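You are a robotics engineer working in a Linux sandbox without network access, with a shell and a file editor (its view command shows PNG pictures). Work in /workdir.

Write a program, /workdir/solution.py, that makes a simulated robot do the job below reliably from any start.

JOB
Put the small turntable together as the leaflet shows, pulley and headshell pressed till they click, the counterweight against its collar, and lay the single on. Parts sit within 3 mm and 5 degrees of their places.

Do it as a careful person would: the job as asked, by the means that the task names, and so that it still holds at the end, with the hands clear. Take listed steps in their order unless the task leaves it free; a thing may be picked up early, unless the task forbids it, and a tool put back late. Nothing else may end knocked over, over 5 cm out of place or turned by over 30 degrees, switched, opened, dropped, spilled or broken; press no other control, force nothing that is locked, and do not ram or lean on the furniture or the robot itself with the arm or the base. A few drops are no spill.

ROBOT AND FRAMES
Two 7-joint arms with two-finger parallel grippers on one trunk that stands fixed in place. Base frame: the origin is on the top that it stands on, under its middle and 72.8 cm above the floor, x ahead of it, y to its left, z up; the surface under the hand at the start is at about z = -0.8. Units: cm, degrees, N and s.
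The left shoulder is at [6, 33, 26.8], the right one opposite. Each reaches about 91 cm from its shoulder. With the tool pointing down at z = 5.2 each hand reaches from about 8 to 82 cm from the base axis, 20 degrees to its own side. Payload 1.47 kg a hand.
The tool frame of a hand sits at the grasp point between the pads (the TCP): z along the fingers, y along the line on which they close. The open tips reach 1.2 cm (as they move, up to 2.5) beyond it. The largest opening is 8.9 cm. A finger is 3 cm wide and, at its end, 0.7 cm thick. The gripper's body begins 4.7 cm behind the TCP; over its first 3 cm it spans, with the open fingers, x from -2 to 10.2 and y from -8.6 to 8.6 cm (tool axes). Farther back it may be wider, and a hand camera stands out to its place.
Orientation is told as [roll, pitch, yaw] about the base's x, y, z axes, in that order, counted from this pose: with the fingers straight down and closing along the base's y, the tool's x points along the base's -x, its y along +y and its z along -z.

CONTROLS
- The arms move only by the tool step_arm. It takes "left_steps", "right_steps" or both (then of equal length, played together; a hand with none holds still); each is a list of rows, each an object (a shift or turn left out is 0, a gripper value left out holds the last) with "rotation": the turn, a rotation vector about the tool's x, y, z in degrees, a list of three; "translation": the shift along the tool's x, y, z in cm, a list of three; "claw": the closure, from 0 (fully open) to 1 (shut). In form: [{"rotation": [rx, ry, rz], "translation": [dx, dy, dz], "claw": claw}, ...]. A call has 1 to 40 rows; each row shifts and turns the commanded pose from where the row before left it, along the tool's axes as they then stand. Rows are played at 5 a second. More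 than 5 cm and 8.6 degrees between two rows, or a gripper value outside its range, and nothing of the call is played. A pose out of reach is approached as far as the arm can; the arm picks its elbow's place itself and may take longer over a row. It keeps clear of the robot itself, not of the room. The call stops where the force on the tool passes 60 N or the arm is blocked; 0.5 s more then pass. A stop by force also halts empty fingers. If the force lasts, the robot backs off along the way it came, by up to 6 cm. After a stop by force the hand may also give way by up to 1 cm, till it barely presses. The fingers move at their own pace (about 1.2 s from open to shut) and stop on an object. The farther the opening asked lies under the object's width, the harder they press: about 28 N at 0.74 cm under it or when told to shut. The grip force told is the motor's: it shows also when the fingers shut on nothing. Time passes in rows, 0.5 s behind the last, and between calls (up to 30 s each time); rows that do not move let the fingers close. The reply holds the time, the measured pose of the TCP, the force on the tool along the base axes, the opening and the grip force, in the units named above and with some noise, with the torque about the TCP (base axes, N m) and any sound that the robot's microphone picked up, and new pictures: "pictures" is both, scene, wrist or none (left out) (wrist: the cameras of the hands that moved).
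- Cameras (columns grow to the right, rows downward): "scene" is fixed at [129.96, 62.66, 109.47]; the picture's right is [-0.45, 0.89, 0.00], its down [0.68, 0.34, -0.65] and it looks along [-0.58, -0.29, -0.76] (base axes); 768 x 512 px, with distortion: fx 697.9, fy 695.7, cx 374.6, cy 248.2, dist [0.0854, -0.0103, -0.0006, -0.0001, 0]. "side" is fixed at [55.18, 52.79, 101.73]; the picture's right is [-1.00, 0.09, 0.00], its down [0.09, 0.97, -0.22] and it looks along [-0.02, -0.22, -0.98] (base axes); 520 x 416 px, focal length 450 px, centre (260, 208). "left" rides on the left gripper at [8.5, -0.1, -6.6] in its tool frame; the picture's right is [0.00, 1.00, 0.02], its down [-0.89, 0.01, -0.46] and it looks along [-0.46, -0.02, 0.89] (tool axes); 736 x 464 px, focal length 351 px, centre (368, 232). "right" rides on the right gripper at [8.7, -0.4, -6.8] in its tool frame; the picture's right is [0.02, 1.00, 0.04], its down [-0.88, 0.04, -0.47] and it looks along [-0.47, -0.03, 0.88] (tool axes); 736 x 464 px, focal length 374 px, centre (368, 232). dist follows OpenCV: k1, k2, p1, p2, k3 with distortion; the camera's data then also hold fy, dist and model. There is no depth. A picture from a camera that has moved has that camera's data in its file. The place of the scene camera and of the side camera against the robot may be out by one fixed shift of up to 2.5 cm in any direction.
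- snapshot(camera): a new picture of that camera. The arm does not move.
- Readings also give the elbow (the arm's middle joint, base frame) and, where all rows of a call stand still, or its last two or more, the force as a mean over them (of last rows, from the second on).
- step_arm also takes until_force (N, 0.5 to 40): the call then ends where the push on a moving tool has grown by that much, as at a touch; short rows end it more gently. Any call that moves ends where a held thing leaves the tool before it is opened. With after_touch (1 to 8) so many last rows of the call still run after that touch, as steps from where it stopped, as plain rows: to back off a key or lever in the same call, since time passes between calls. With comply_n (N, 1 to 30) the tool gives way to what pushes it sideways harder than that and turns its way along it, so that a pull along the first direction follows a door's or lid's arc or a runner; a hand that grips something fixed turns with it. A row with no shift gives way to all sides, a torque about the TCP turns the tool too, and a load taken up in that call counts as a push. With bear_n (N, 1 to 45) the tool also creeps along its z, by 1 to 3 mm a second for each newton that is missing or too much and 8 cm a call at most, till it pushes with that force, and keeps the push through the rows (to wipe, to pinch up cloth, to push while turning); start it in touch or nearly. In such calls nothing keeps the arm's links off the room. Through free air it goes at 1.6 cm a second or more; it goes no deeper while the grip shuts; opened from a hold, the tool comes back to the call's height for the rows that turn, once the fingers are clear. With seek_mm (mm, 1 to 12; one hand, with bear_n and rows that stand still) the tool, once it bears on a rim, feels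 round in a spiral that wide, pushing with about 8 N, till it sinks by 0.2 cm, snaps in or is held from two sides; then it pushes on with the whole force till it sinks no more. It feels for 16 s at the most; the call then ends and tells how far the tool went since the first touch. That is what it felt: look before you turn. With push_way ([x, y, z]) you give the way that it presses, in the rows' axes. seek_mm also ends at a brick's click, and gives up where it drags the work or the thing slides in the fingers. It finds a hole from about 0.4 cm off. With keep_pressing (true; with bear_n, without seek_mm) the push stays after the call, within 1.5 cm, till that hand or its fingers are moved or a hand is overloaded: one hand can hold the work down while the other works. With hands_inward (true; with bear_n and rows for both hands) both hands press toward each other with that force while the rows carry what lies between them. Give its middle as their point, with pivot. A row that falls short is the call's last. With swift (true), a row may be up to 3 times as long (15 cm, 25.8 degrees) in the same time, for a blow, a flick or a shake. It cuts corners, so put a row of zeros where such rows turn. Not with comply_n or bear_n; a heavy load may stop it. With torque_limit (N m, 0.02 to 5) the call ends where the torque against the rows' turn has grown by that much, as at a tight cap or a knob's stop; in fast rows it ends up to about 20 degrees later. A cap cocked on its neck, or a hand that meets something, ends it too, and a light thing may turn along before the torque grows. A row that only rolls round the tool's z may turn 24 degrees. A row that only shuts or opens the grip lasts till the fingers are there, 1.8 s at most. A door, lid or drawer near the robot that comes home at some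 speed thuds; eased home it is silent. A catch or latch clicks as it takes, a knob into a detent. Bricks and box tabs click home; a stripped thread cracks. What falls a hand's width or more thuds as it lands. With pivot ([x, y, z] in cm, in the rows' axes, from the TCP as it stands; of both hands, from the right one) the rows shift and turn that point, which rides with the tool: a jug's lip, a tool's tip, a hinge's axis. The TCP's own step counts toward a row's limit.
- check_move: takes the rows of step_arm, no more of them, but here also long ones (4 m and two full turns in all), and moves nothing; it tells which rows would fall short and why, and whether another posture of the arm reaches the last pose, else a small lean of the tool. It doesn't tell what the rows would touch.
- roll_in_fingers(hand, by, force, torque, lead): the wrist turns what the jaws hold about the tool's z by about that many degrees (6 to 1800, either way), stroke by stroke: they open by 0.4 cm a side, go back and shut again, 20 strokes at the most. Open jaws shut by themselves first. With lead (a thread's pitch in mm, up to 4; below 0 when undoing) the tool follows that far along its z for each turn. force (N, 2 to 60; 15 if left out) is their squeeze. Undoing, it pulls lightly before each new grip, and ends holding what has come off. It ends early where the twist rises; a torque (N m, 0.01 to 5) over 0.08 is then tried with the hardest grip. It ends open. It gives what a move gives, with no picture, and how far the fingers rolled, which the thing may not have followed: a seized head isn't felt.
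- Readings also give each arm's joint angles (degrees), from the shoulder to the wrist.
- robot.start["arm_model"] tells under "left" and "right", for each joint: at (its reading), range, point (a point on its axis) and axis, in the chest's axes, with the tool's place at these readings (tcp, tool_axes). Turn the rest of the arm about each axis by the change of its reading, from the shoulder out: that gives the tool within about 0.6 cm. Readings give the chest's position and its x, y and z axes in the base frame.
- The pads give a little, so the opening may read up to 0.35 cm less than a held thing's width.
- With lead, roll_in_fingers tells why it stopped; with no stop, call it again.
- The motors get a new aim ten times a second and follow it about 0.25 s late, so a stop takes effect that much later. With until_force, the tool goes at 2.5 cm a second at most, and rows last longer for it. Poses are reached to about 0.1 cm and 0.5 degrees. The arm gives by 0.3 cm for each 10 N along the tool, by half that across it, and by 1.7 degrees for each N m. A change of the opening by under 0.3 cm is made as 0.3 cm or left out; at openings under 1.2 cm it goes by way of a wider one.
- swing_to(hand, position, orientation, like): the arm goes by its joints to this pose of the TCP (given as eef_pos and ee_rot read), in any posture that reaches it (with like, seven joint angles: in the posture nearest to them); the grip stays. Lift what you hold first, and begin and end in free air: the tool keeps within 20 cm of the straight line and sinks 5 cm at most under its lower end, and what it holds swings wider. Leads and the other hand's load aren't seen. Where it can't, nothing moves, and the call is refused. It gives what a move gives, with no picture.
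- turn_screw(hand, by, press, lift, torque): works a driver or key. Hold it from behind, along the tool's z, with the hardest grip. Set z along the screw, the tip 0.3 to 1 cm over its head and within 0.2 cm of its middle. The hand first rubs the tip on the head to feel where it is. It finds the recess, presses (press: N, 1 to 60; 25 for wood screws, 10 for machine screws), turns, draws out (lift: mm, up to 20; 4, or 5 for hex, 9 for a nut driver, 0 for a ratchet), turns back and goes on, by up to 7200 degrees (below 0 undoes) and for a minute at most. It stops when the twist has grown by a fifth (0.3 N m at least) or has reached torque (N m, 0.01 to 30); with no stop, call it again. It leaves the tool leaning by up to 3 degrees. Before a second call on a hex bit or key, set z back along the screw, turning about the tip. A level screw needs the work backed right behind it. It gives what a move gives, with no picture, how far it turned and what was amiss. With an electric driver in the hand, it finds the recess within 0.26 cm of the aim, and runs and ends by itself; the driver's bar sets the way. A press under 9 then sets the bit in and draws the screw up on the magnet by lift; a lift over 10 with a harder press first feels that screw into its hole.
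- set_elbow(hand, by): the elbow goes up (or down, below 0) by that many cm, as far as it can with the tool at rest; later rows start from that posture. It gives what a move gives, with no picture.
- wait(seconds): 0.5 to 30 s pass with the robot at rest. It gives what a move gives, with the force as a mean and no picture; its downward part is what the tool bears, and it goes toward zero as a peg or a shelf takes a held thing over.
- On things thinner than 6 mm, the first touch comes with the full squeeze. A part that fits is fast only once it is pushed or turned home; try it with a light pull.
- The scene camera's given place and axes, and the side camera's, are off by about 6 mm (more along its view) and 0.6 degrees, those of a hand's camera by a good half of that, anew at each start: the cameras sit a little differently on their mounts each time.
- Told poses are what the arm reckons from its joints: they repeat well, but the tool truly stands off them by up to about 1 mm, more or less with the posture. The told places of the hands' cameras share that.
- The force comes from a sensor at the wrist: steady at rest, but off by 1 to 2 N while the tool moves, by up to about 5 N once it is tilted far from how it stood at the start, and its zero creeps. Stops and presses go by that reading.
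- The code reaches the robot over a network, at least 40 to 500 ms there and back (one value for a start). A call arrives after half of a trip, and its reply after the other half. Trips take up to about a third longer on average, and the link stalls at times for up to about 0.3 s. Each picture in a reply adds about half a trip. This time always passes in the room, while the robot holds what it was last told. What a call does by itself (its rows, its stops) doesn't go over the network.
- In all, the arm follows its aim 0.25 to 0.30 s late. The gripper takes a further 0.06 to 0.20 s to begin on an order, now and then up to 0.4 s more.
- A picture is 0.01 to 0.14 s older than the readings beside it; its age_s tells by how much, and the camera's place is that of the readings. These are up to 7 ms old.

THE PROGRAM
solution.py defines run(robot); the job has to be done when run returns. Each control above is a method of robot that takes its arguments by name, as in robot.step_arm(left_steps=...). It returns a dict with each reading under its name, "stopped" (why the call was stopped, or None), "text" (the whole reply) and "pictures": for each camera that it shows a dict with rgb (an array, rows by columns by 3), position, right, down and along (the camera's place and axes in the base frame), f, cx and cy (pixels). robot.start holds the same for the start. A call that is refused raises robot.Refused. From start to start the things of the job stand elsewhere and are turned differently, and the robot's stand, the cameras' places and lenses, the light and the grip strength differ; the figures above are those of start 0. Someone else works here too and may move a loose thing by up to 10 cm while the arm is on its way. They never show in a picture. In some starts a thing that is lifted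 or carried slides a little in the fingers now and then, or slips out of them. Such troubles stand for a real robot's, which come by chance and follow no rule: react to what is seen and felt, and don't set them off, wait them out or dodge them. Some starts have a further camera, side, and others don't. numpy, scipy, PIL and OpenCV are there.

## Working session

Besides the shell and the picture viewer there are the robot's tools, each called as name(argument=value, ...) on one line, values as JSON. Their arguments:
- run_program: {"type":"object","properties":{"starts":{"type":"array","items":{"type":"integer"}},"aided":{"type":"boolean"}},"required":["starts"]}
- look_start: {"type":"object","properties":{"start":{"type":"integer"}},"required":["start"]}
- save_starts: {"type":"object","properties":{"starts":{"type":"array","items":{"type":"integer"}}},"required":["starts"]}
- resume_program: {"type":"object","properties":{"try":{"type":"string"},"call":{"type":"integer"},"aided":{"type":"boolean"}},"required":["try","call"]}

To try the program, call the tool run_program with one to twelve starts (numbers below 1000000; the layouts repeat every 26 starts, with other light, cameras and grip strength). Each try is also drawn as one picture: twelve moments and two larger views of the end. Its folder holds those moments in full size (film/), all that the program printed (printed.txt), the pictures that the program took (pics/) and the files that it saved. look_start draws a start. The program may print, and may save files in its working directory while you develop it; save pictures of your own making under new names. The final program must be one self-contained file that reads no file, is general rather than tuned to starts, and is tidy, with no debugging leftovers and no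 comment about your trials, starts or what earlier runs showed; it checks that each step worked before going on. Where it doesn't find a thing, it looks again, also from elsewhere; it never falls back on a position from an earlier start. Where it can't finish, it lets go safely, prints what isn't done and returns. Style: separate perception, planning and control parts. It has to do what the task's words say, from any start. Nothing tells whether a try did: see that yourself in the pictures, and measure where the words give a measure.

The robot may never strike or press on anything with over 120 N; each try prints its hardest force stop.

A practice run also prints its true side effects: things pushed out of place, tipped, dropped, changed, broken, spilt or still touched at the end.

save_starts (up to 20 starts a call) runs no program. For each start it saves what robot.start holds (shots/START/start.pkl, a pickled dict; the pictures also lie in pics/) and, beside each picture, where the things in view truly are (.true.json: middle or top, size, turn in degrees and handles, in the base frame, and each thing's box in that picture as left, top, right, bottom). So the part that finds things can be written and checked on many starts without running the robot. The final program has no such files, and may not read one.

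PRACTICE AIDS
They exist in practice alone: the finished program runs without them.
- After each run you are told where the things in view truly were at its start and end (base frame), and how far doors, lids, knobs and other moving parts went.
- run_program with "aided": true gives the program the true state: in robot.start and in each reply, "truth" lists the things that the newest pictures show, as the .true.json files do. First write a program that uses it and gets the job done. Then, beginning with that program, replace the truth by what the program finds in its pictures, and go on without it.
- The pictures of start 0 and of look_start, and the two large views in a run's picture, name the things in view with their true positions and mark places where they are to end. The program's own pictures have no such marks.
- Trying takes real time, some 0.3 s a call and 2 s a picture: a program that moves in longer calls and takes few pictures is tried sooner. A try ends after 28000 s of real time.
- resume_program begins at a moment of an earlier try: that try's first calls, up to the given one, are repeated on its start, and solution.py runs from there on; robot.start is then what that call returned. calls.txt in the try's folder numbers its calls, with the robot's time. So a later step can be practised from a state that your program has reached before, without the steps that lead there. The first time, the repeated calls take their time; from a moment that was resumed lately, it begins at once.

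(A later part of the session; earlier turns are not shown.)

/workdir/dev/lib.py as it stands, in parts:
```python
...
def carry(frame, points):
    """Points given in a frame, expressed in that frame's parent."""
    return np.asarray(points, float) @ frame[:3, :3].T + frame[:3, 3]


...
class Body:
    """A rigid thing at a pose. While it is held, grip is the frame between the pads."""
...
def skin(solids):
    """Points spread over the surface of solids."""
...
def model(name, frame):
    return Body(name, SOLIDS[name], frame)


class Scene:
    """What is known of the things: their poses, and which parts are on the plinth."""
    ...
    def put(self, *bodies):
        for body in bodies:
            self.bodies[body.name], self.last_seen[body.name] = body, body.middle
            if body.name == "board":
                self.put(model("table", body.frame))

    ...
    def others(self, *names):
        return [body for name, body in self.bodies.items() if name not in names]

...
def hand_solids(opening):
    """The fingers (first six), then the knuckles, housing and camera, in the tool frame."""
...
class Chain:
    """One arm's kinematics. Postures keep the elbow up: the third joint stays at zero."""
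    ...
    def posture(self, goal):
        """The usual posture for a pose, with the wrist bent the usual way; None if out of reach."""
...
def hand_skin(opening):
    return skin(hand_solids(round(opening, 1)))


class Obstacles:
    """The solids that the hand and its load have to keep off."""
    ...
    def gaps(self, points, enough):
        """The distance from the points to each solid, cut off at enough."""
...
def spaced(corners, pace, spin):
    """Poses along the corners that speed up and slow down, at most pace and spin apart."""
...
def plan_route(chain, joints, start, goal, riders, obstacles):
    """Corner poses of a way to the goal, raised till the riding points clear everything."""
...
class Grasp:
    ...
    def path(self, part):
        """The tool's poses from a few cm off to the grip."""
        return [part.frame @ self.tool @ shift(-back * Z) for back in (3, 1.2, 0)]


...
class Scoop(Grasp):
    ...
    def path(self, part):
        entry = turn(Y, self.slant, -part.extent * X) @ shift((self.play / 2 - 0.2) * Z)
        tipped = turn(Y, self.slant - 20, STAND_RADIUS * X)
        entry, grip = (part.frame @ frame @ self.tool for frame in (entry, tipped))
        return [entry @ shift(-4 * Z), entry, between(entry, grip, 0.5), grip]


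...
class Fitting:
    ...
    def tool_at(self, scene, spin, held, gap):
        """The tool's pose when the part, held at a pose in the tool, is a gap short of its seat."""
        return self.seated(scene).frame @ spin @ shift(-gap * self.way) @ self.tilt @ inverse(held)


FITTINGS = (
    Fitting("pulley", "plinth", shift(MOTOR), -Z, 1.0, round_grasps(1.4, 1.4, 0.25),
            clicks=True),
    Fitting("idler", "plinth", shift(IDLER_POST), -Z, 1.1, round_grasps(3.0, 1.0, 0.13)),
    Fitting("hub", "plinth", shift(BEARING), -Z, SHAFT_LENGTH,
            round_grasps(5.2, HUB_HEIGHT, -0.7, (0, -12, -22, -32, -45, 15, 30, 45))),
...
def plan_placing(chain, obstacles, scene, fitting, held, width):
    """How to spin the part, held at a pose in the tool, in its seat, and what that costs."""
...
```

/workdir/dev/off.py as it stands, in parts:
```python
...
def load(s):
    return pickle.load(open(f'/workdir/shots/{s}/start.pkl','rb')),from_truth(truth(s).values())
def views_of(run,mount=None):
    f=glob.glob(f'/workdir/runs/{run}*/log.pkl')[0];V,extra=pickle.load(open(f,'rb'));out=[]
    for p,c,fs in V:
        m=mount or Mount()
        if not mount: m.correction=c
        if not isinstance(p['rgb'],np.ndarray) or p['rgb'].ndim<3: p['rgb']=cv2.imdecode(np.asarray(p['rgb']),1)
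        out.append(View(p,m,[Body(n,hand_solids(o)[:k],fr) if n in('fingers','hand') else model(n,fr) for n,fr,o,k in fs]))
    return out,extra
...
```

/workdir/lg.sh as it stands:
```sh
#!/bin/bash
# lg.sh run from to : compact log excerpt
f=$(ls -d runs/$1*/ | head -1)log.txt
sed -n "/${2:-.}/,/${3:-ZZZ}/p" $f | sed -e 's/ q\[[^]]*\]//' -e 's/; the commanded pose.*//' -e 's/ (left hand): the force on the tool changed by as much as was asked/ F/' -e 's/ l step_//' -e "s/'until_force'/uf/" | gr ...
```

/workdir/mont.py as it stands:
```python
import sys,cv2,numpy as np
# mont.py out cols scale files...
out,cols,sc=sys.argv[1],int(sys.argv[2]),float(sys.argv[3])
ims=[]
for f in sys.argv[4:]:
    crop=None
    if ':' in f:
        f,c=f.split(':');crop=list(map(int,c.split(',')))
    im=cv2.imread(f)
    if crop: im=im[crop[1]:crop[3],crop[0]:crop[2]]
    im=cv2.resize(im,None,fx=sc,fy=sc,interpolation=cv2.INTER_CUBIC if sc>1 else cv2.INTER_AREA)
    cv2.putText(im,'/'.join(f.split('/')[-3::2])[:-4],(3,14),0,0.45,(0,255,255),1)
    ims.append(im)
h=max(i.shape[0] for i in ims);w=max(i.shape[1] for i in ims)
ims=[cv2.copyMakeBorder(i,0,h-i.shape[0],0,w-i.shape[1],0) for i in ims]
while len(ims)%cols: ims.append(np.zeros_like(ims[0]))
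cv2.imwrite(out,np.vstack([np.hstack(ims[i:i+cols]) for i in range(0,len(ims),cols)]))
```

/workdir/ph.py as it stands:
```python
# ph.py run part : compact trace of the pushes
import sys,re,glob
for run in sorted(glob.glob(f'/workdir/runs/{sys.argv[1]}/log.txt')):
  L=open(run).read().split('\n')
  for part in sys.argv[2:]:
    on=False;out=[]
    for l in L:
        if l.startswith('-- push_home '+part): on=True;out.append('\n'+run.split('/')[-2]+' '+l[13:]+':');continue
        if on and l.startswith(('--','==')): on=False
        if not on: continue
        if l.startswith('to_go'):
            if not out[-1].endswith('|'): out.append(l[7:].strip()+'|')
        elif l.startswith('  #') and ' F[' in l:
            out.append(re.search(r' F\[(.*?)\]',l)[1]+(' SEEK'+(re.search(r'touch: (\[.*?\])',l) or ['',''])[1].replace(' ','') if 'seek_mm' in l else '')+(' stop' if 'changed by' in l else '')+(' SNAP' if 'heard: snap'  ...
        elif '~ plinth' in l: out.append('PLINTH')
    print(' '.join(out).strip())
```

View /tmp/m.png

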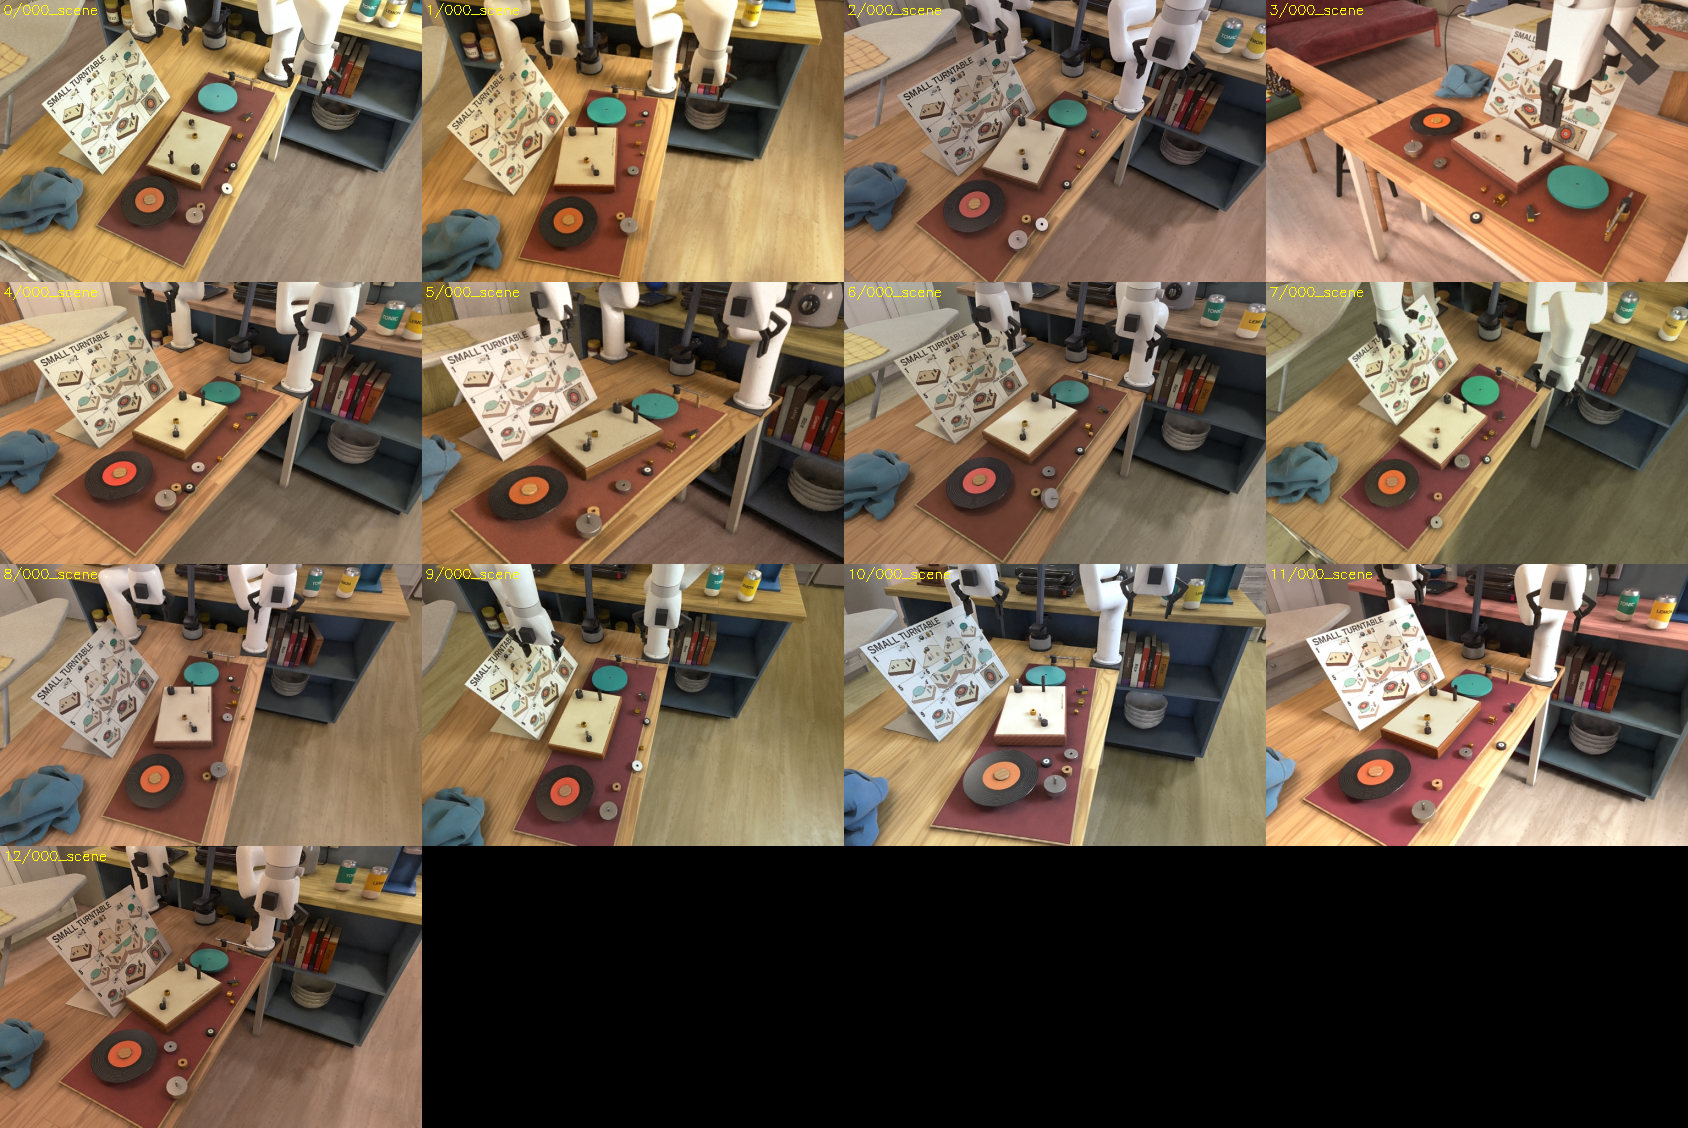

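```bash
cd /workdir && W=170 ./lg.sh 013_start0 "offer tone" "attempt 2 tone" | grep -v "^  ~" | head -48; echo; W=170 ./lg.sh 013_start6 "push_home tone" "attempt 1 tone" | head -20
```

```text
-- offer tone arm @182
  #183 370.6 25  p[68.54,34.92,21.11] r[-0.2,10.3,93.0] F[-0.2,-0.3,-0.5] w2.2 hardest press of base, trunk or arm so far: 71 N | stops so far: 2
  #184 374.4 l swing 0  p[68.54,35.09,21.14] r[0.2,10.0,93.2] F[-0.1,-0.2,-0.3] w2.2 hardest press of base, trunk or arm so far: 71 N | stops so far: 2
-- measure tone arm @185 held [-0.4  -0.    1.57]
best_fit: 0.27 tone arm [68.75 31.31 19.52] tilt 0.2 yaw -86.8 ERR [0.25 0.11 0.12] (tilt 92 yaw -1.0) 
best_fit: 0.42 tone arm [68.74 31.21 19.22] tilt 5.4 yaw -87.5 ERR [ 0.24  0.01 -0.18] (tilt 92 yaw -1.0) 
measure_load: tone arm [68.74 31.21 19.22] tilt 5.4 yaw -87.5 ERR [ 0.24  0.01 -0.18] (tilt 92 yaw -1.0) | held [-0.37 -0.04  1.51] [ 0.26 -0.01 -0.96] 
best_fit: 0.77 plinth [60.32 20.51  5.07] tilt 0.1 yaw 3.2 ERR [-0.08  0.01  0.07] (tilt 0 yaw 3.0) 
  #186 377.1 5  p[69.36,27.27,12.94] r[-0.8,15.0,93.7] F[0.2,-0.3,0.0] w2.2 hardest press of base, trunk or arm so far: 71 N | stops so far: 2
-- measure tone arm @187 held [-0.37 -0.04  1.51]
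best_fit: 0.34 tone arm [69.64 23.27 11.38] tilt 0.3 yaw -86.8 ERR [ 0.24 -0.03 -0.22] (tilt 87 yaw 0.0) 
best_fit: 0.35 tone arm [69.64 23.24 11.46] tilt 0.6 yaw -86.9 ERR [ 0.24 -0.06 -0.14] (tilt 87 yaw 0.0) 
measure_load: tone arm [69.64 23.27 11.38] tilt 0.3 yaw -86.8 ERR [ 0.24 -0.03 -0.22] (tilt 87 yaw 0.0) | held [-0.39 -0.04  1.49] [ 0.26 -0.01 -0.96] 
best_fit: 0.81 plinth [60.35 20.46  5.09] tilt 0.3 yaw 3.3 ERR [-0.05 -0.04  0.09] (tilt 0 yaw 3.0) 
  #188 379.3 2  p[69.45,27.15,12.3] r[-0.9,15.0,93.7] F[0.0,-0.3,-0.3] w2.2 hardest press of base, trunk or arm so far: 71 N | stops so far: 2
  #189 380.2 1  p[69.29,27.21,12.26] r[-0.9,15.0,93.7] F[0.2,-0.2,-0.2] w2.2 hardest press of base, trunk or arm so far: 71 N | stops so far: 2
  #190 381.1 1  p[69.46,27.18,12.27] r[-0.9,15.0,93.7] F[0.2,-0.4,-0.2] w2.2 hardest press of base, trunk or arm so far: 71 N | stops so far: 2
  #191 382.1 1  p[69.45,27.17,12.35] r[-0.9,15.0,93.7] F[-0.1,-0.2,-0.5] w2.2 hardest press of base, trunk or arm so far: 71 N | stops so far: 2
  #192 383.0 1  p[69.37,27.13,12.34] r[-0.9,15.0,93.7] F[-0.2,-0.3,-0.3] w2.2 hardest press of base, trunk or arm so far: 71 N | stops so far: 2
-- push_home tone arm @192
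  #193 384.3 3  p[69.36,27.15,12.32] r[-0.9,15.0,93.7] F[-0.1,-0.2,-0.3] w2.2 hardest press of base, trunk or arm so far: 71 N | stops so far: 2
to_go: 2.23 
  #194 389.5 26 {uf: 4} p[69.47,27.22,10.52] r[-0.8,15.0,93.8] F[0.5,-0.5,0.7] w2.2 hardest press of base, trunk or arm so far: 71 N | stops so far: 2 | stopped in row 22
to_go: 0.43 
  #195 395.5 5 {'bear_n': 8,'seek_mm': 3} p[69.45,27.2,9.98] r[-1.0,14.8,96.1] F[0.5,-0.2,0.7] w2.2 the left tool went since the first touch: [-0.01, -0.02, -0.54] | hard
to_go: -0.11 
  #196 396.6 2 {uf: 4} p[69.45,27.2,9.99] r[-1.1,14.8,96.1] F[0.0,-0.4,0.3] w2.2 hardest press of base, trunk or arm so far: 71 N | stops so far: 2
to_go: -0.10 
-- let_go tone arm @196
  #197 397.9 1  p[69.44,27.2,9.95] r[-1.1,14.8,96.1] F[-0.1,-0.1,-0.1] w3.2 hardest press of base, trunk or arm so far: 71 N | stops so far: 2
  #198 400.1 7  p[69.27,28.19,13.78] r[-1.1,14.8,96.1] F[-0.1,-0.2,-0.3] w3.2 hardest press of base, trunk or arm so far: 71 N | stops so far: 2
best_fit: 0.74 tone arm [69.71 23.27  8.29] tilt 0.2 yaw -86.9 ERR [ 0.01  0.07 -0.11] (tilt 90 yaw 3.0) 
sits: False [-0.24  0.09] 
==== -- attempt 2 tone arm @199

-- push_home tone arm @156
  #157 323.5 3  p[44.91,6.01,12.74] r[-0.2,8.8,-95.8] F[0.1,0.0,-0.1] w2.21 hardest press of base, trunk or arm so far: 36 N | stops so far: 1
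to_go: 2.19 
  ~ tone arm [45.4, 9.9, 11.1] -> [45.4, 9.9, 10.5] 174.0 91
  #158 326.7 26 {uf: 4} p[44.94,6.05,12.07] r[0.1,9.1,-95.7] F[0.2,0.1,0.8] w2.21 hardest press of base, trunk or arm so far: 36 N | stops so far: 1 | stopped in row 11 F
to_go: 1.52 
  ~ tone arm [45.4, 9.9, 10.5] -> [45.3, 9.7, 8.7] 174.0 90
  #159 330.8 5 {'bear_n': 8,'seek_mm': 3} p[44.91,5.83,10.19] r[-0.2,9.2,-95.4] F[-0.3,-0.2,1.1] w2.21 the left tool went since the first touch: [-0.08, -0.14, -1.89] | h
to_go: -0.36 
  #160 332.8 5 {uf: 4} p[44.9,5.79,10.36] r[-0.2,9.2,-95.4] F[0.2,0.0,0.3] w2.21 hardest press of base, trunk or arm so far: 36 N | stops so far: 1
to_go: -0.19 
-- let_go tone arm @160
  #161 334.3 1  p[44.89,5.83,10.44] r[-0.2,9.2,-95.4] F[0.2,0.1,0.3] w3.2 hardest press of base, trunk or arm so far: 36 N | stops so far: 1
  #162 336.6 7  p[44.89,5.16,14.35] r[-0.2,9.1,-95.4] F[0.1,0.2,-0.2] w3.2 hardest press of base, trunk or arm so far: 36 N | stops so far: 1
best_fit: 0.81 tone arm [45.19  9.67  8.62] tilt 0.1 yaw 84.1 ERR [-0.01 -0.03 -0.08] (tilt 90 yaw 174.0) 
sits: False [-0.21  0.09] 
==== -- attempt 1 tone arm @163
```

```bash
cd /workdir && sed -i 's/-e "s\/.until_force.\/uf\/"/-e "s\/'"'"'until_force'"'"'\/uf\/" -e "s\/hardest press of base[^|]*|\/\/" -e "s\/stops so far: [0-9]*\/\/"/' lg.sh; W=170 ./lg.sh 013_start0 "take tone arm @167" "offer tone" | tail -16; echo;  W=170 ./lg.sh 013_start5 "offer platter" "attempt 2 platter" | head -60
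```

```text
-- offer platter @117
  ~ plinth [58.5, 12.6, 5.4] -> [59.0, 11.8, 5.4] 175.0 0
  ~ idler [65.7, 14.0, 6.9] -> [66.0, 13.7, 6.9] 124.0 0
  ~ hub [62.0, 12.1, 7.3] -> [62.5, 11.5, 7.3] -131.0 0
  ~ platter [35.5, 12.5, 7.9] -> [61.7, 11.7, 12.3] 115.0 8
  ~ pulley [67.7, 15.0, 6.8] -> [68.0, 14.8, 6.8] -130.0 0
  #118 201.6 11  p[63.21,20.08,13.2] r[89.8,0.0,171.6] F[-0.3,-0.3,-1.5] w1.12 
==== -- attempt 1 platter @119
  #120 204.3 l wait 0 {'seconds': 2} p[63.17,20.06,13.17] r[89.8,0.0,171.7] F[-0.4,-0.3,-1.7] w1.12 
find_plinth: None 
sits: False  
-- offer platter @121
  #122 207.4 1  p[63.17,20.06,13.17] r[89.8,0.0,171.7] F[-0.5,-0.4,-1.6] w1.12 
==== -- attempt 2 platter @123
-- offer platter @125
  #126 213.2 1  p[63.17,20.06,13.17] r[89.8,0.0,171.7] F[-0.6,-0.4,-1.6] w1.12 
```

```bash
cd /workdir && W=170 ./lg.sh 013_start0 "take tone arm @16" "offer tone" | tail -14; echo;  W=170 ./lg.sh 013_start5 "take platter" "offer platter" | tail -14; ls runs/013_start5/pics | tail -8
```

```text
  #172 351.9 5  p[22.07,18.22,8.45] r[0.1,10.1,-88.1] F[-0.1,-0.3,0.1] w3.46  
best_fit: 0.66 tone arm [22.04 22.59  4.01] tilt 1.4 yaw 91.4 ERR [-0.06 -0.01 -0.19] (tilt 90 yaw -179.0) 
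track_part: tone arm [22.02 22.62  4.18] tilt 0.0 yaw 91.6 ERR [-0.08  0.02 -0.02] (tilt 90 yaw -179.0) 
  #174 353.3 1  p[22.08,18.24,8.79] r[0.1,10.1,-88.5] F[0.0,-0.1,-0.3] w3.46  
  #175 354.2 1  p[22.24,18.2,8.68] r[0.1,10.1,-88.5] F[0.0,-0.4,0.0] w3.46  
  #176 355.2 1  p[22.08,18.22,8.81] r[0.1,10.1,-88.5] F[-0.2,-0.4,0.0] w3.46  
  #177 356.1 1  p[22.2,18.27,8.69] r[-0.4,9.9,-88.0] F[0.2,-0.4,-0.1] w3.46  
  #178 357.1 1  p[22.06,18.24,8.78] r[0.1,10.1,-88.5] F[-0.2,-0.3,-0.1] w3.46  
  #179 359.8 10 {uf: 7} p[22.11,18.71,5.76] r[0.1,10.1,-88.5] F[0.1,-0.5,-0.3] w3.46  
  #180 361.3 1  p[22.14,18.69,5.76] r[0.2,10.1,-88.5] F[1.3,-0.6,-0.2] w2.2  
  #181 362.6 3  p[22.14,18.69,5.76] r[0.2,10.1,-88.5] F[1.5,-0.7,-0.2] w2.2  
  ~ tone arm [22.1, 22.6, 4.2] -> [22.1, 22.6, 8.3] -179.0 90
  #182 364.8 7  p[22.11,18.72,9.82] r[0.1,10.1,-88.5] F[0.1,-0.3,-0.4] w2.2  
-- offer tone arm @182

track_part: platter [35.52 12.77  3.15] tilt 0.0 yaw -87.3 ERR [ 0.02 -0.03 -0.05] (tilt 0 yaw 128.0) 
  #110 185.6 1  p[32.02,24.04,11.31] r[55.0,0.2,-177.4] F[-0.7,0.0,0.1] w2.99 
  #111 187.0 4  p[35.0,23.16,6.21] r[55.1,0.1,-177.5] F[-0.7,0.1,0.1] w2.99 
best_fit: 0.90 platter [35.54 12.77  3.15] tilt 0.1 yaw -87.3 ERR [ 0.04 -0.03 -0.05] (tilt 0 yaw 128.0) 
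track_part: platter [35.53 12.76  3.14] tilt 0.0 yaw -87.3 ERR [ 0.03 -0.04 -0.06] (tilt 0 yaw 128.0) 
  #113 188.2 1  p[35.0,23.17,6.25] r[55.0,0.2,-177.4] F[-0.6,0.1,0.2] w2.99 
  ~ platter [35.5, 12.8, 3.2] -> [35.5, 12.7, 3.6] 128.0 9
  #114 193.4 23 {uf: 7} p[35.2,20.3,5.98] r[75.0,0.1,-177.4] F[-0.5,0.1,-0.2] w2.99 
  ~ platter [35.5, 12.7, 3.6] -> [35.5, 12.5, 3.9] 128.0 15
  #115 194.8 1  p[35.21,20.29,5.97] r[75.0,0.1,-177.4] F[-0.4,-0.1,0.4] w0.99 
  #116 196.0 3  p[35.21,20.29,5.97] r[75.0,0.1,-177.4] F[-0.3,-0.3,0.4] w0.99 
  ~ platter [35.5, 12.5, 3.9] -> [35.5, 12.5, 7.9] 128.0 15
  #117 198.0 7  p[35.15,20.28,9.98] r[75.1,0.0,-177.4] F[-0.6,0.2,-1.7] w0.99 
-- offer platter @117
146_right.json
146_right.png
148_right.json
148_right.png
150_right.json
150_right.png
153_right.json
153_right.png
```

```bash
cd /workdir && cat dev/off.py | head -40; python3 mont.py /tmp/m.png 2 1.0 runs/013_start5/pics/146_right.png runs/013_start5/film/$(ls runs/013_start5/film | tail -1); sed -n '116,120p' runs/013_start5/calls.txt | cut -c1-300
```

```text
import sys;sys.path.insert(0,'/workdir/dev')
from lib import *
import pickle,json,glob,time
from viz import overlay,fit_dims
from rect import tile,rect
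exec(open('/workdir/dev/dbg.py').read().split('VIEWLOG=[]')[0])
STARTS=sorted(int(p.split('/')[-2]) for p in glob.glob('/workdir/shots/*/start.pkl'))
def truth(s):
    T={}
    for f in glob.glob(f'/workdir/shots/{s}/pics/*.true.json'):
        for t in json.load(open(f))['things']: T[t['name']]=t
    return T
def load(s):
    return pickle.load(open(f'/workdir/shots/{s}/start.pkl','rb')),from_truth(truth(s).values())
def views_of(run,mount=None):
    f=glob.glob(f'/workdir/runs/{run}*/log.pkl')[0];V,extra=pickle.load(open(f,'rb'));out=[]
    for p,c,fs in V:
        m=mount or Mount()
        if not mount: m.correction=c
        if not isinstance(p['rgb'],np.ndarray) or p['rgb'].ndim<3: p['rgb']=cv2.imdecode(np.asarray(p['rgb']),1)
        out.append(View(p,m,[Body(n,hand_solids(o)[:k],fr) if n in('fingers','hand') else model(n,fr) for n,fr,o,k in fs]))
    return out,extra
SURVEYS=(0,27,2,3,31,6,58,7,8,9,11,38)
def survey_of(s):
    m=Mount();raw,_=pickle.load(open(f'/workdir/runs/009_start{s}/log.pkl','rb'))
    V=[View({**p,'rgb':cv2.imdecode(p['rgb'],1)},m,[Body(n,hand_solids(o)[:k],fr) for n,fr,o,k in fs]) for p,c,fs in raw[-9:-1]]
    m.correction,bs=pickle.load(open('/workdir/dev/survey.pkl','rb'))[s];S=Scene();S.put(*[model(*b) for b in bs])
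    m.deck=np.median(hues(np.concatenate([main_colours(S["plinth"],v) for v in V])),0);return V,S
116 196.0 s step_arm
117 198.0 s step_arm
118 201.6 s step_arm
119 201.7 s snapshot
120 204.3 s wait
```

View /tmp/m.png

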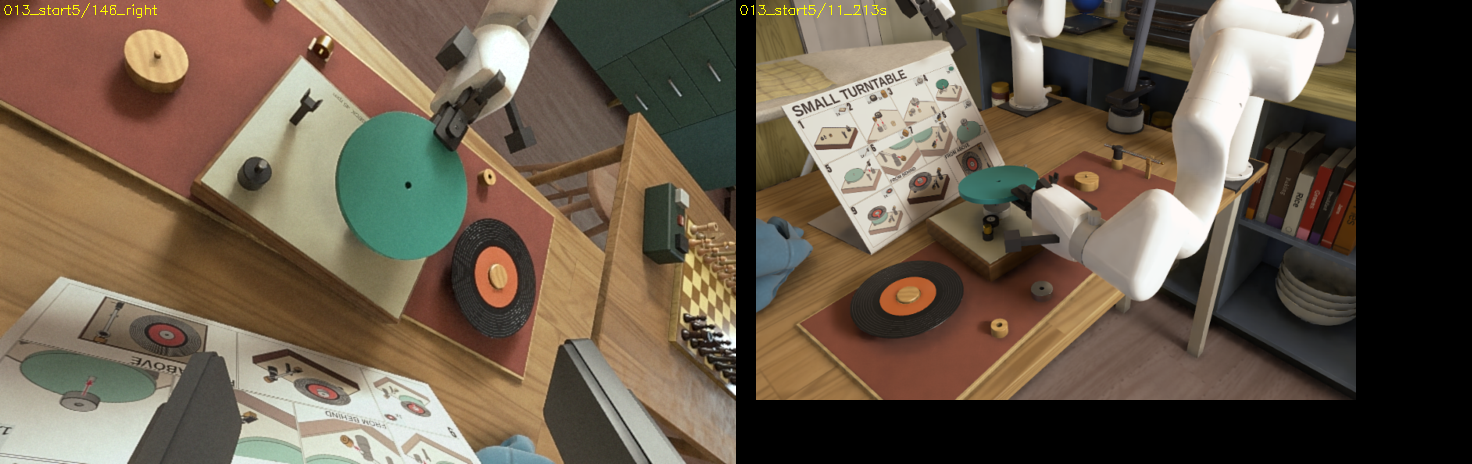

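```bash
cd /workdir && cat >> dev/off.py <<'E'
def state_of(run,tag,name,nth=0):
    V,ST=views_of(run);st=[s for s in ST if s[1].startswith(tag) and s[2]==name][nth]
    S=Scene();S.put(*[model(n,f) for n,f in st[3] if n!='table']);S.assembled=st[4]
    start=pickle.load(open('/workdir/shots/0/start.pkl','rb'))
    class A: pass
    a=A();a.n=st[0];a.held=st[5] and model(*st[5]);a.aim,a.tool,a.corr,a.deck,a.rcorr,a.rtool=st[6:12]
    a.chain=Chain(start,'left');a.rchain=Chain(start,'right');a.V=V;a.S=S
    a.obst=lambda *ig:Obstacles([*S.others(*ig),Body('hand',hand_solids(8.9),a.rtool),model('leaflet',S['board'].frame)])
    return a
E
grep "#117 " runs/013_start5/log.txt | cut -c1-200; python3 - <<'E'
import sys;sys.path.insert(0,'dev')
from off import *
a=state_of('013_start5','offer','platter');F=FITTINGS[3]
spin,_=plan_placing(a.chain,a.obst(),a.S,F,a.held.frame,1.0)
goal=F.tool_at(a.S,spin,a.held.frame,F.travel+3)
riders=np.r_[hand_skin(1),carry(a.held.frame,skin(a.held.solids))]
r=plan_route(a.chain,a.chain.posture(a.aim),a.aim,goal,riders,a.obst())
for f in r: print('c',f[:3,3],a.obst().gaps(carry(f,riders),5).min().round(2))
for f in spaced(r,4,8): print(f[:3,3],a.obst().gaps(carry(f,riders),5).min().round(2))
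E
```

```text
  #117 198.0 l step_ 7  p[35.15,20.28,9.98] r[75.1,0.0,-177.4] F[-0.6,0.2,-1.7] w0.99 q[-19,12,0,153,70,80,-75] 
c [35.18 20.23  9.97] 2.92
c [35.18 20.23 13.97] 5.0
c [37.52 20.22 13.97] 4.02
c [39.85 20.2  13.97] 2.44
c [42.18 20.18 13.97] 1.89
c [44.52 20.17 13.97] 2.15
c [46.85 20.15 13.97] 2.33
c [49.19 20.14 13.97] 2.34
c [51.52 20.12 13.97] 2.43
c [53.85 20.1  13.97] 2.89
c [56.19 20.09 13.97] 2.97
c [58.52 20.07 13.97] 3.17
c [60.86 20.06 13.97] 3.59
c [63.19 20.04 13.97] 3.77
c [63.19 20.04 13.2 ] 3.0
[35.18 20.23 11.18] 3.87
[35.18 20.23 13.61] 5.0
[38.46 20.21 13.97] 3.34
[42.11 20.19 13.97] 1.88
[45.75 20.16 13.97] 2.29
[49.39 20.13 13.97] 2.35
[53.03 20.11 13.97] 2.61
[56.67 20.08 13.97] 2.99
[60.31 20.06 13.97] 3.55
[62.74 20.04 13.97] 3.73
[63.19 20.04 13.2 ] 3.0
```

```bash
cd /workdir && grep -n -B1 -A1 "~ hub" runs/013_start7/log.txt | cut -c1-200 | head -20; W=170 ./lg.sh 013_start7 "attempt 0 hub" | grep -v "^  #" | head -30; echo; W=190 ./lg.sh 013_start3 "attempt 0 headshell" | grep -v "best_fit: 0.[5-9]" | head -80
```

```text
108-  #58 130.2 l step_ 1  p[65.24,21.08,11.46] r[-0.2,0.1,167.8] F[-0.1,0.1,-0.1] w4.25 q[10,32,2,92,-2,56,0] 
109:  ~ hub [64.0, 31.5, 2.6] -> [66.9, 31.9, 2.3] -117.0 35
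110-  #59 134.4 l step_ 16  p[56.59,38.3,10.88] r[0.1,-36.5,-91.2] F[-0.2,-0.5,-0.1] w4.25 q[-11,26,-10,106,41,70,46] 
==== -- attempt 0 hub @80
sits: False [-4.07 14.47] 
-- take hub @80
plan_picking: grasp 0 side 58 cost 0.1 
best_fit: 0.03 hub [64.06 31.38  2.64] tilt 0.1 yaw 57.8 ERR [-2.84 -0.52  0.34] (tilt 35 yaw -117.0) 
==== -- attempt 1 hub @83
best_fit: 0.80 plinth [56.35 17.67  4.95] tilt 0.1 yaw 178.0 ERR [-0.05 -0.03  0.05] (tilt 0 yaw 178.0) 
best_fit: 0.10 hub [64.1  31.65  2.92] tilt 2.6 yaw 57.8 ERR [-2.8  -0.25  0.62] (tilt 35 yaw -117.0) 
best_fit: 0.81 headshell [38.14 31.41  1.18] tilt 1.5 yaw 25.3 ERR [0.04 0.01 0.08] (tilt 90 yaw 115.0) 
best_fit: 0.68 counterweight [47.11 32.8   1.3 ] tilt 90.1 yaw -91.5 ERR [0.01 0.   0.1 ] (tilt 90 yaw 179.0) 
find_small_part: hub hub [66.86 31.87  2.38] tilt 36.1 yaw -159.9 ERR [-0.04 -0.03  0.08] (tilt 35 yaw -117.0) 
sits: False [-4.13 16.35] 
-- take hub @92
plan_picking: None 
==== -- attempt 2 hub @92
best_fit: 0.81 plinth [56.34 17.66  4.92] tilt 0.1 yaw 178.0 ERR [-0.06 -0.04  0.02] (tilt 0 yaw 178.0) 
best_fit: 0.86 single [83.59 17.39  2.62] tilt 0.2 yaw -1.1 ERR [-0.01 -0.01  0.02] (tilt 0 yaw 14.0) 
best_fit: 0.82 hub [66.86 31.86  2.36] tilt 36.1 yaw -159.9 ERR [-0.04 -0.04  0.06] (tilt 35 yaw -117.0) 
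best_fit: 0.74 adaptor [85.36 37.22  0.3 ] tilt 16.2 yaw 0.3 ERR [-0.04 -0.08 -0.  ] (tilt 16 yaw -103.0) 
best_fit: 0.73 counterweight [47.12 32.81  1.29] tilt 89.6 yaw 89.1 ERR [0.02 0.01 0.09] (tilt 90 yaw 179.0) 
sits: False [-4.13 16.37] 
-- take hub @100
plan_picking: None 

==== -- attempt 0 headshell @188
sits: False [ 6.   12.03] 
-- take headshell @188
plan_picking: grasp 1 side -52 cost 4.2 
  #189 306.7 1  p[46.24,2.99,15.52] r[0.5,-0.8,-100.4] F[-0.6,0.6,0.6] w4.0 
  #190 311.2 19  p[34.12,33.58,9.41] r[0.1,15.0,127.8] F[-0.4,0.5,0.5] w4.0 
  #191 313.1 l swing 0  p[33.98,33.46,9.28] r[-0.1,14.8,127.8] F[-0.5,0.3,0.4] w4.0 
track_part: headshell [39.09 25.33  1.13] tilt 0.0 yaw 127.6 ERR [ 0.09  0.03 -0.17] (tilt 90 yaw -142.0) 
  #193 314.5 1  p[33.99,33.46,9.3] r[-0.1,14.8,127.8] F[-0.5,0.5,0.4] w2.81 
  #194 316.9 5  p[39.63,25.9,6.02] r[-0.1,14.8,127.8] F[-0.6,0.6,0.1] w2.81 
track_part: headshell [39.06 25.33  1.27] tilt 0.0 yaw 128.1 ERR [ 0.06  0.03 -0.03] (tilt 90 yaw -142.0) 
  #196 318.8 1  p[39.54,25.8,6.2] r[-0.1,14.8,127.8] F[-0.6,0.4,0.2] w2.81 
  #197 321.4 10 {uf: 7} p[40.05,25.22,3.19] r[0.0,14.8,127.8] F[-0.3,0.6,0.5] w2.81 
  #198 322.8 1  p[40.08,25.23,3.21] r[-0.1,14.8,128.1] F[-0.5,0.7,0.4] w1.55 
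  #199 324.0 3  p[40.08,25.23,3.21] r[-0.1,14.8,128.1] F[-0.6,0.8,0.3] w1.55 
  ~ headshell [39.1, 25.4, 1.3] -> [39.3, 25.1, 1.3] -142.0 90
  #200 325.7 7  p[40.07,25.21,6.99] r[-0.1,14.9,128.1] F[-0.5,0.7,0.5] w0.0 stopped in row 7 (left hand): the held thing left the tool
==== -- attempt 1 headshell @200
  #201 328.2 l wait 0 {'seconds': 2} p[40.07,25.21,6.99] r[-0.1,14.8,128.1] F[-0.5,0.8,0.5] w0.0 
  #203 330.2 6  p[43.22,23.39,19.52] r[-0.1,-10.0,140.2] F[-0.4,0.4,0.3] w0.0 
  #204 331.4 l swing 0  p[43.31,23.28,19.5] r[0.0,-10.0,140.1] F[-0.5,0.6,0.3] w0.0 
  #205 333.4 1  p[43.31,23.27,19.49] r[0.0,-10.0,140.1] F[-0.5,0.8,0.3] w8.88 
  #207 336.0 9  p[36.78,23.4,19.43] r[-6.1,11.1,-171.8] F[-0.3,0.7,0.2] w8.88 
  #209 338.7 10  p[41.34,28.72,19.46] r[-0.2,-9.9,-120.0] F[-0.8,0.4,0.5] w8.88 
find_small_part: headshell headshell [39.37 25.14  1.3 ] tilt 0.0 yaw 128.1 ERR [ 0.07  0.04 -0.  ] (tilt 90 yaw -142.0) 
sits: False [ 5.86 11.71] 
-- take headshell @210
plan_picking: grasp 1 side -52 cost 3.6 
  #211 342.2 1  p[41.36,28.73,19.47] r[-0.1,-10.0,-120.1] F[-0.3,0.7,0.5] w4.03 
  #212 346.3 17  p[34.27,33.21,9.38] r[0.0,14.9,128.0] F[-0.3,0.7,0.2] w4.03 
  #213 347.6 l swing 0  p[34.27,33.26,9.43] r[0.0,14.8,128.1] F[-0.5,0.6,0.4] w4.03 
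track_part: headshell [39.38 25.12  1.19] tilt 0.0 yaw 128.4 ERR [ 0.08  0.02 -0.11] (tilt 90 yaw -142.0) 
  #215 348.8 1  p[34.26,33.26,9.42] r[0.0,14.8,128.1] F[-0.4,0.4,0.2] w2.85 
  #216 350.4 5  p[39.92,25.55,6.06] r[0.0,14.8,128.1] F[-0.5,0.9,0.4] w2.85 
track_part: headshell [39.35 25.11  1.24] tilt 0.0 yaw 128.3 ERR [ 0.05  0.01 -0.06] (tilt 90 yaw -142.0) 
  #218 351.5 1  p[39.92,25.55,6.15] r[0.0,14.8,128.1] F[-0.6,0.9,0.3] w2.85 
  #219 352.4 1  p[39.82,25.65,6.12] r[0.0,15.3,128.6] F[-0.5,0.6,0.5] w2.85 
  #220 353.1 1  p[39.87,25.55,6.11] r[0.0,14.8,128.1] F[-0.6,0.3,0.3] w2.85 
  #221 355.8 10 {uf: 7} p[40.42,24.9,3.24] r[0.0,14.8,128.1] F[-0.4,0.7,0.6] w2.85 
  #222 357.2 1  p[40.41,24.91,3.24] r[0.0,14.8,128.1] F[-0.3,0.7,0.7] w1.55 
  #223 358.4 3  p[40.41,24.91,3.24] r[0.0,14.8,128.1] F[-0.4,0.7,0.7] w1.55 
  ~ headshell [39.3, 25.1, 1.3] -> [39.3, 25.1, 5.4] -142.0 90
  #224 360.4 7  p[40.39,24.92,7.23] r[0.0,14.9,128.1] F[-0.5,0.7,0.6] w1.55 
-- offer headshell @224
  ~ headshell [39.3, 25.1, 5.4] -> [50.7, 28.9, 15.1] 170.0 91
  #225 362.8 9  p[51.26,28.01,16.98] r[-0.2,15.5,79.5] F[-0.4,0.8,0.2] w1.55 
-- measure headshell @226 held [-1.58  0.    1.23]
measure_load: headshell [50.72 28.95 14.99] tilt 0.5 yaw 79.5 ERR [ 0.02  0.05 -0.11] (tilt 91 yaw 170.0) | held [-1.69  0.01  1.21] [ 0.26  0.   -0.97] 
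  ~ headshell [50.7, 28.9, 15.1] -> [48.9, 20.4, 9.0] 170.0 91
  #227 365.0 5  p[49.41,19.49,10.88] r[-0.1,15.5,79.5] F[-0.7,0.6,0.3] w1.55 
-- measure headshell @228 held [-1.69  0.01  1.21]
measure_load: headshell [48.87 20.37  8.91] tilt 0.5 yaw 79.5 ERR [-0.03 -0.03 -0.09] (tilt 91 yaw 170.0) | held [-1.63 -0.    1.21] [ 0.26  0.   -0.97] 
  ~ headshell [48.9, 20.4, 9.0] -> [48.7, 19.8, 9.3] 170.0 90
  #229 367.0 2  p[49.27,18.92,11.15] r[-0.3,14.7,79.5] F[-0.4,0.5,0.2] w1.55 
  #230 367.8 1  p[49.27,18.94,11.14] r[-0.3,14.7,79.6] F[-0.4,0.6,0.3] w1.55 
  #231 368.6 1  p[49.19,19.03,11.24] r[-0.7,15.0,79.0] F[-0.5,0.3,0.5] w1.55 
  #232 369.4 1  p[49.28,18.93,11.14] r[-0.3,14.7,79.1] F[-0.5,0.7,0.2] w1.55 
  #233 370.3 1  p[49.22,19.02,11.09] r[-0.3,14.7,79.6] F[-0.3,0.7,0.1] w1.55 
-- push_home headshell @233
  #234 371.5 3  p[49.23,19.01,11.1] r[-0.3,14.7,79.6] F[-0.3,0.7,0.0] w1.55 
to_go: 1.13 
  ~ headshell [48.7, 19.9, 9.2] -> [48.5, 19.2, 9.3] 170.0 90
  #235 373.9 15 {uf: 4} p[49.07,18.3,11.17] r[-0.3,14.7,79.6] F[-0.3,0.1,0.8] w1.55 stopped in row 9 F
to_go: 0.40 
  ~ tone arm [47.5, 9.5, 8.5] -> [47.3, 9.5, 8.8] 172.0 87
  ~ headshell [48.5, 19.2, 9.3] -> [48.0, 18.9, 10.0] 170.0 90
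  #236 383.1 5 {'bear_n': 8,'seek_mm': 3} p[48.55,17.94,11.93] r[-0.4,14.5,80.1] F[3.8,8.7,1.4] w1.55 the left tool went since the first touch: [-0.52, 0.01, 0.72]
to_go: -0.04 
  #237 384.3 3 {uf: 4} p[48.55,17.93,11.93] r[-0.4,14.5,80.0] F[4.0,8.6,1.4] w1.55 
to_go: -0.05 
to_go: -0.05 
  #238 397.1 r step_ 1  p[50.21,-11.21,33.65] r[37.0,35.9,-50.2] F[0.6,-0.6,0.9] w0.0 
  #239 400.9 r step_ 15  p[64.71,0.6,19.02] r[0.3,0.1,-149.9] F[0.6,-0.6,0.3] w0.0 
  #240 402.1 r step_ 3  p[64.71,0.58,19.06] r[0.3,0.2,-149.8] F[0.4,-0.5,0.2] w0.0 
  #241 409.7 r step_ 34 {uf: 4} p[64.75,0.57,6.88] r[0.3,0.1,-149.8] F[0.0,-0.4,1.5] w0.0 stopped in row 34 (right hand): the force on the tool changed by as much as was asked
  #242 410.5 r step_ 1  p[64.77,0.58,6.88] r[0.3,0.2,-149.8] F[-1.2,-1.1,4.8] w0.0 
  #243 411.3 r step_ 1  p[64.76,0.58,6.88] r[0.2,0.3,-149.8] F[-0.9,-1.0,6.9] w0.0 
  #244 412.1 r step_ 1  p[64.77,0.58,6.88] r[0.2,0.2,-149.8] F[-3.0,-2.2,11.1] w0.0 
  #245 412.9 r step_ 1  p[64.76,0.58,6.88] r[0.2,0.3,-149.8] F[-3.4,-2.3,14.7] w0.0 
  #246 413.7 r step_ 1  p[64.76,0.58,6.89] r[0.3,0.5,-149.8] F[-3.0,-3.1,17.9] w0.0 
```

```bash
cd /workdir && W=190 ./lg.sh 013_start3 "#249" "attempt 2" | grep -v " r step" | head -30; python3 ph.py '01[23]_*' headshell counterweight | cut -c1-260
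```

```text
to_go: -0.05 
  #252 418.5 1  p[48.53,17.87,11.95] r[-0.4,14.3,80.0] F[0.1,3.2,-0.2] w1.55 
  #253 419.3 1  p[48.55,17.85,11.96] r[-0.4,14.3,80.1] F[0.5,4.1,-0.2] w1.55 
  #254 420.1 1  p[48.57,17.83,11.98] r[-0.4,14.1,80.2] F[0.9,6.1,-0.1] w1.55 
  #255 420.9 1  p[48.57,17.82,11.98] r[-0.4,14.1,80.2] F[1.1,6.8,0.2] w1.55 
  #256 421.7 1  p[48.59,17.8,12.02] r[-0.5,14.0,80.3] F[1.4,8.1,-0.2] w1.55 
  #257 422.5 1  p[48.59,17.8,12.02] r[-0.5,14.0,80.3] F[1.5,8.0,-0.1] w1.55 
  #258 423.3 1  p[48.63,17.77,12.0] r[-0.5,14.0,80.4] F[1.9,9.3,0.4] w1.55 
  #259 424.1 1  p[48.65,17.72,12.05] r[-0.5,13.9,80.5] F[1.8,11.2,0.4] w1.55 
  #260 424.9 1  p[48.66,17.71,12.05] r[-0.5,13.9,80.5] F[1.8,11.1,0.3] w1.55 
  #261 425.7 1  p[48.65,17.7,12.03] r[-0.5,13.9,80.5] F[2.0,12.6,0.7] w1.55 
  #262 426.5 1  p[48.68,17.65,12.06] r[-0.5,13.9,80.5] F[1.9,13.0,0.4] w1.55 
  #263 427.3 1  p[48.64,17.48,12.03] r[-0.5,13.9,80.5] F[1.8,12.6,0.8] w1.55 
  #264 428.1 1  p[48.61,17.47,12.06] r[-0.5,13.9,80.6] F[1.9,12.6,0.5] w1.55 
  #265 428.9 1  p[48.62,17.41,12.11] r[-0.4,13.8,80.6] F[1.7,13.0,0.3] w1.55 
  #266 429.7 1  p[48.56,17.25,12.04] r[-0.5,13.8,80.5] F[1.8,13.0,0.7] w1.55 
  #267 430.9 3  p[48.48,17.32,12.02] r[-0.5,13.7,80.5] F[0.5,3.6,-0.6] w1.55 
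  #271 440.7 1  p[48.49,17.31,12.03] r[-0.5,13.7,80.5] F[0.3,3.6,-0.3] w1.55 
-- let_go headshell @271
  ~ tone arm [47.2, 8.9, 8.9] -> [47.2, 9.0, 8.6] 172.0 90
  ~ headshell [47.9, 18.3, 10.2] -> [51.6, 18.0, 5.9] -158.0 90
  #272 441.7 1  p[48.4,17.32,12.05] r[-0.5,13.7,80.5] F[-0.2,0.5,0.6] w2.55 
  #273 443.7 7  p[48.56,18.27,15.98] r[-0.5,13.7,80.6] F[-0.2,0.6,0.8] w2.55 
best_fit: 0.69 plinth [57.    9.65  5.23] tilt 0.5 yaw 171.3 ERR [ 0.   -0.05  0.03] (tilt 0 yaw 171.0) 
best_fit: 0.69 tone arm [47.26  8.94  8.51] tilt 0.4 yaw 81.7 ERR [ 0.06 -0.06 -0.09] (tilt 90 yaw 172.0) 
best_fit: 0.08 headshell [48.04 18.19  9.26] tilt 0.4 yaw 82.2 ERR [-3.56  0.19  3.36] (tilt 90 yaw -158.0) 
==== -- attempt 2 headshell @274
012_start1 headshell @204: 0.3,0.2,0.2 1.01| -0.5,1.8,0.6 stop 0.08| -0.7,3.3,0.8 0.07| -1.2,4.5,0.9 0.04| 0.0,5.2,1.0 0.04| -1.0,5.5,1.2 SNAP -0.7,3.8,0.9 -0.06|
012_start1 counterweight @174: 0.4,-0.2,-0.4 2.71| 0.5,-2.1,2.6 -0.10| 1.7,-4.6,0.0 -0.12| 1.8,-4.8,0.0 -0.12| 2.7,-6.6,-0.6 -0.12| 1.9,-3.5,0.0 -0.12|

012_start3 counterweight @204: -0.4,0.5,-0.4 2.70| -1.0,0.0,1.4 stop -0.05| -0.8,0.5,1.1 -0.04| -0.9,-2.0,0.2 -0.06| -1.4,-3.0,0.0 -0.07| -0.7,-4.2,-0.4 -0.07| -1.2,-5.1,-0.6 -0.08| -1.3,-5.2,-0.4 -0.07| -1.6,-7.0,0.3 -0.09| -0.9,-0.7,1.3 -0.07|
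012_start4 headshell @218: 0.0,0.1,0.7 1.11| -0.2,0.8,1.0 stop 0.10| -0.4,0.8,1.0 0.10| -0.5,2.9,1.3 0.09| -1.1,5.1,2.3 0.07| -1.8,7.2,2.6 0.07| -1.9,7.0,1.9 0.05| -2.6,8.1,1.9 -0.01| -2.1,8.2,1.8 -0.10| -2.0,8.3,1.5 -0.14| -2.0,7.9,1.5 -0.16| PLINTH -1.7,3.3,
012_start4 counterweight @188: -0.1,0.1,0.1 2.69| 0.2,-1.0,1.9 stop -0.04| 0.0,-0.6,3.4 -0.03| 1.1,-3.3,1.0 -0.05| 1.4,-5.3,0.4 -0.07| 1.3,-5.1,0.6 -0.07| 2.0,-6.4,0.3 -0.08| 0.1,-1.2,1.5 -0.06|


013_start3 headshell @233: -0.3,0.7,0.0 1.13| -0.3,0.1,0.8 stop 0.40| 3.8,8.7,1.4 SEEK[-0.52,0.01,0.72] -0.04| 4.0,8.6,1.4 -0.05| 0.6,-0.6,0.9 0.6,-0.6,0.3 0.4,-0.5,0.2 0.0,-0.4,1.5 stop -1.2,-1.1,4.8 -0.9,-1.0,6.9 -3.0,-2.2,11.1 -3.4,-2.3,14.7 -3.0,-3.1,17.9 
013_start3 counterweight @179: -0.3,0.5,-0.2 2.69| -0.6,-2.1,0.0 -0.10| -1.5,-3.6,-0.1 -0.5,-4.7,-0.2 -0.9,-5.7,-0.7 -0.14| -0.4,-3.0,-0.4
013_start4 headshell @235: 0.0,-0.1,0.8 1.10| -0.4,1.3,1.0 stop 0.28| -0.4,3.1,1.1 -0.5,3.2,1.2 -0.7,4.5,0.5 -0.8,5.7,1.0 -0.7,-2.0,-0.5 -0.2,-0.1,-0.2 -0.2,0.0,-0.3 -0.5,-0.4,0.5 stop -2.1,-1.7,4.3 -2.4,-1.8,8.0 -1.6,-1.2,10.2 -3.5,-2.8,14.5 -3.9,-2.9,18.2 -2
013_start4 counterweight @180: 0.0,0.1,0.2 2.70| 0.4,-1.1,0.4 stop 2.28| PLINTH -0.8,-0.5,0.5 SEEK[-0.15,0.66,-0.02] -0.83| -0.1,0.2,0.2 -0.15| -0.3,0.0,0.2 -0.6,-0.1,0.5 -0.1,0.0,0.1 -0.39| -0.2,0.2,0.0 
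013_start4 counterweight @210: 0.1,-0.3,1.0 0.52| 1.5,-3.6,1.5 0.01| 1.5,-3.3,1.4 2.4,-5.8,0.9 -0.01| 1.7,-0.3,0.9


013_start6 headshell @223: -0.2,0.2,0.3 1.09| 0.3,1.7,1.0 stop 0.06| -1.0,2.8,1.5 0.6,3.7,0.7 0.8,5.7,1.5 -0.3,-0.9,0.6 -0.1,-0.2,-0.6 -0.5,0.3,-0.2 0.0,-0.1,-0.1 0.0,-0.1,0.8 stop -2.1,-1.5,4.6 -1.6,-1.3,6.5 -1.4,-1.2,9.8 -4.0,-2.7,14.3 -2.3,-0.7,16.6 -3.9,-2
013_start6 counterweight @191: 0.2,0.7,0.0 2.72| 0.5,-0.2,0.0 stop -0.01| 0.2,-2.0,0.4 0.1,-2.2,0.3 -0.1,-4.3,0.0 -0.1,-3.9,0.2 -0.1,-6.3,-0.1 -0.04| 0.2,0.2,0.3
```

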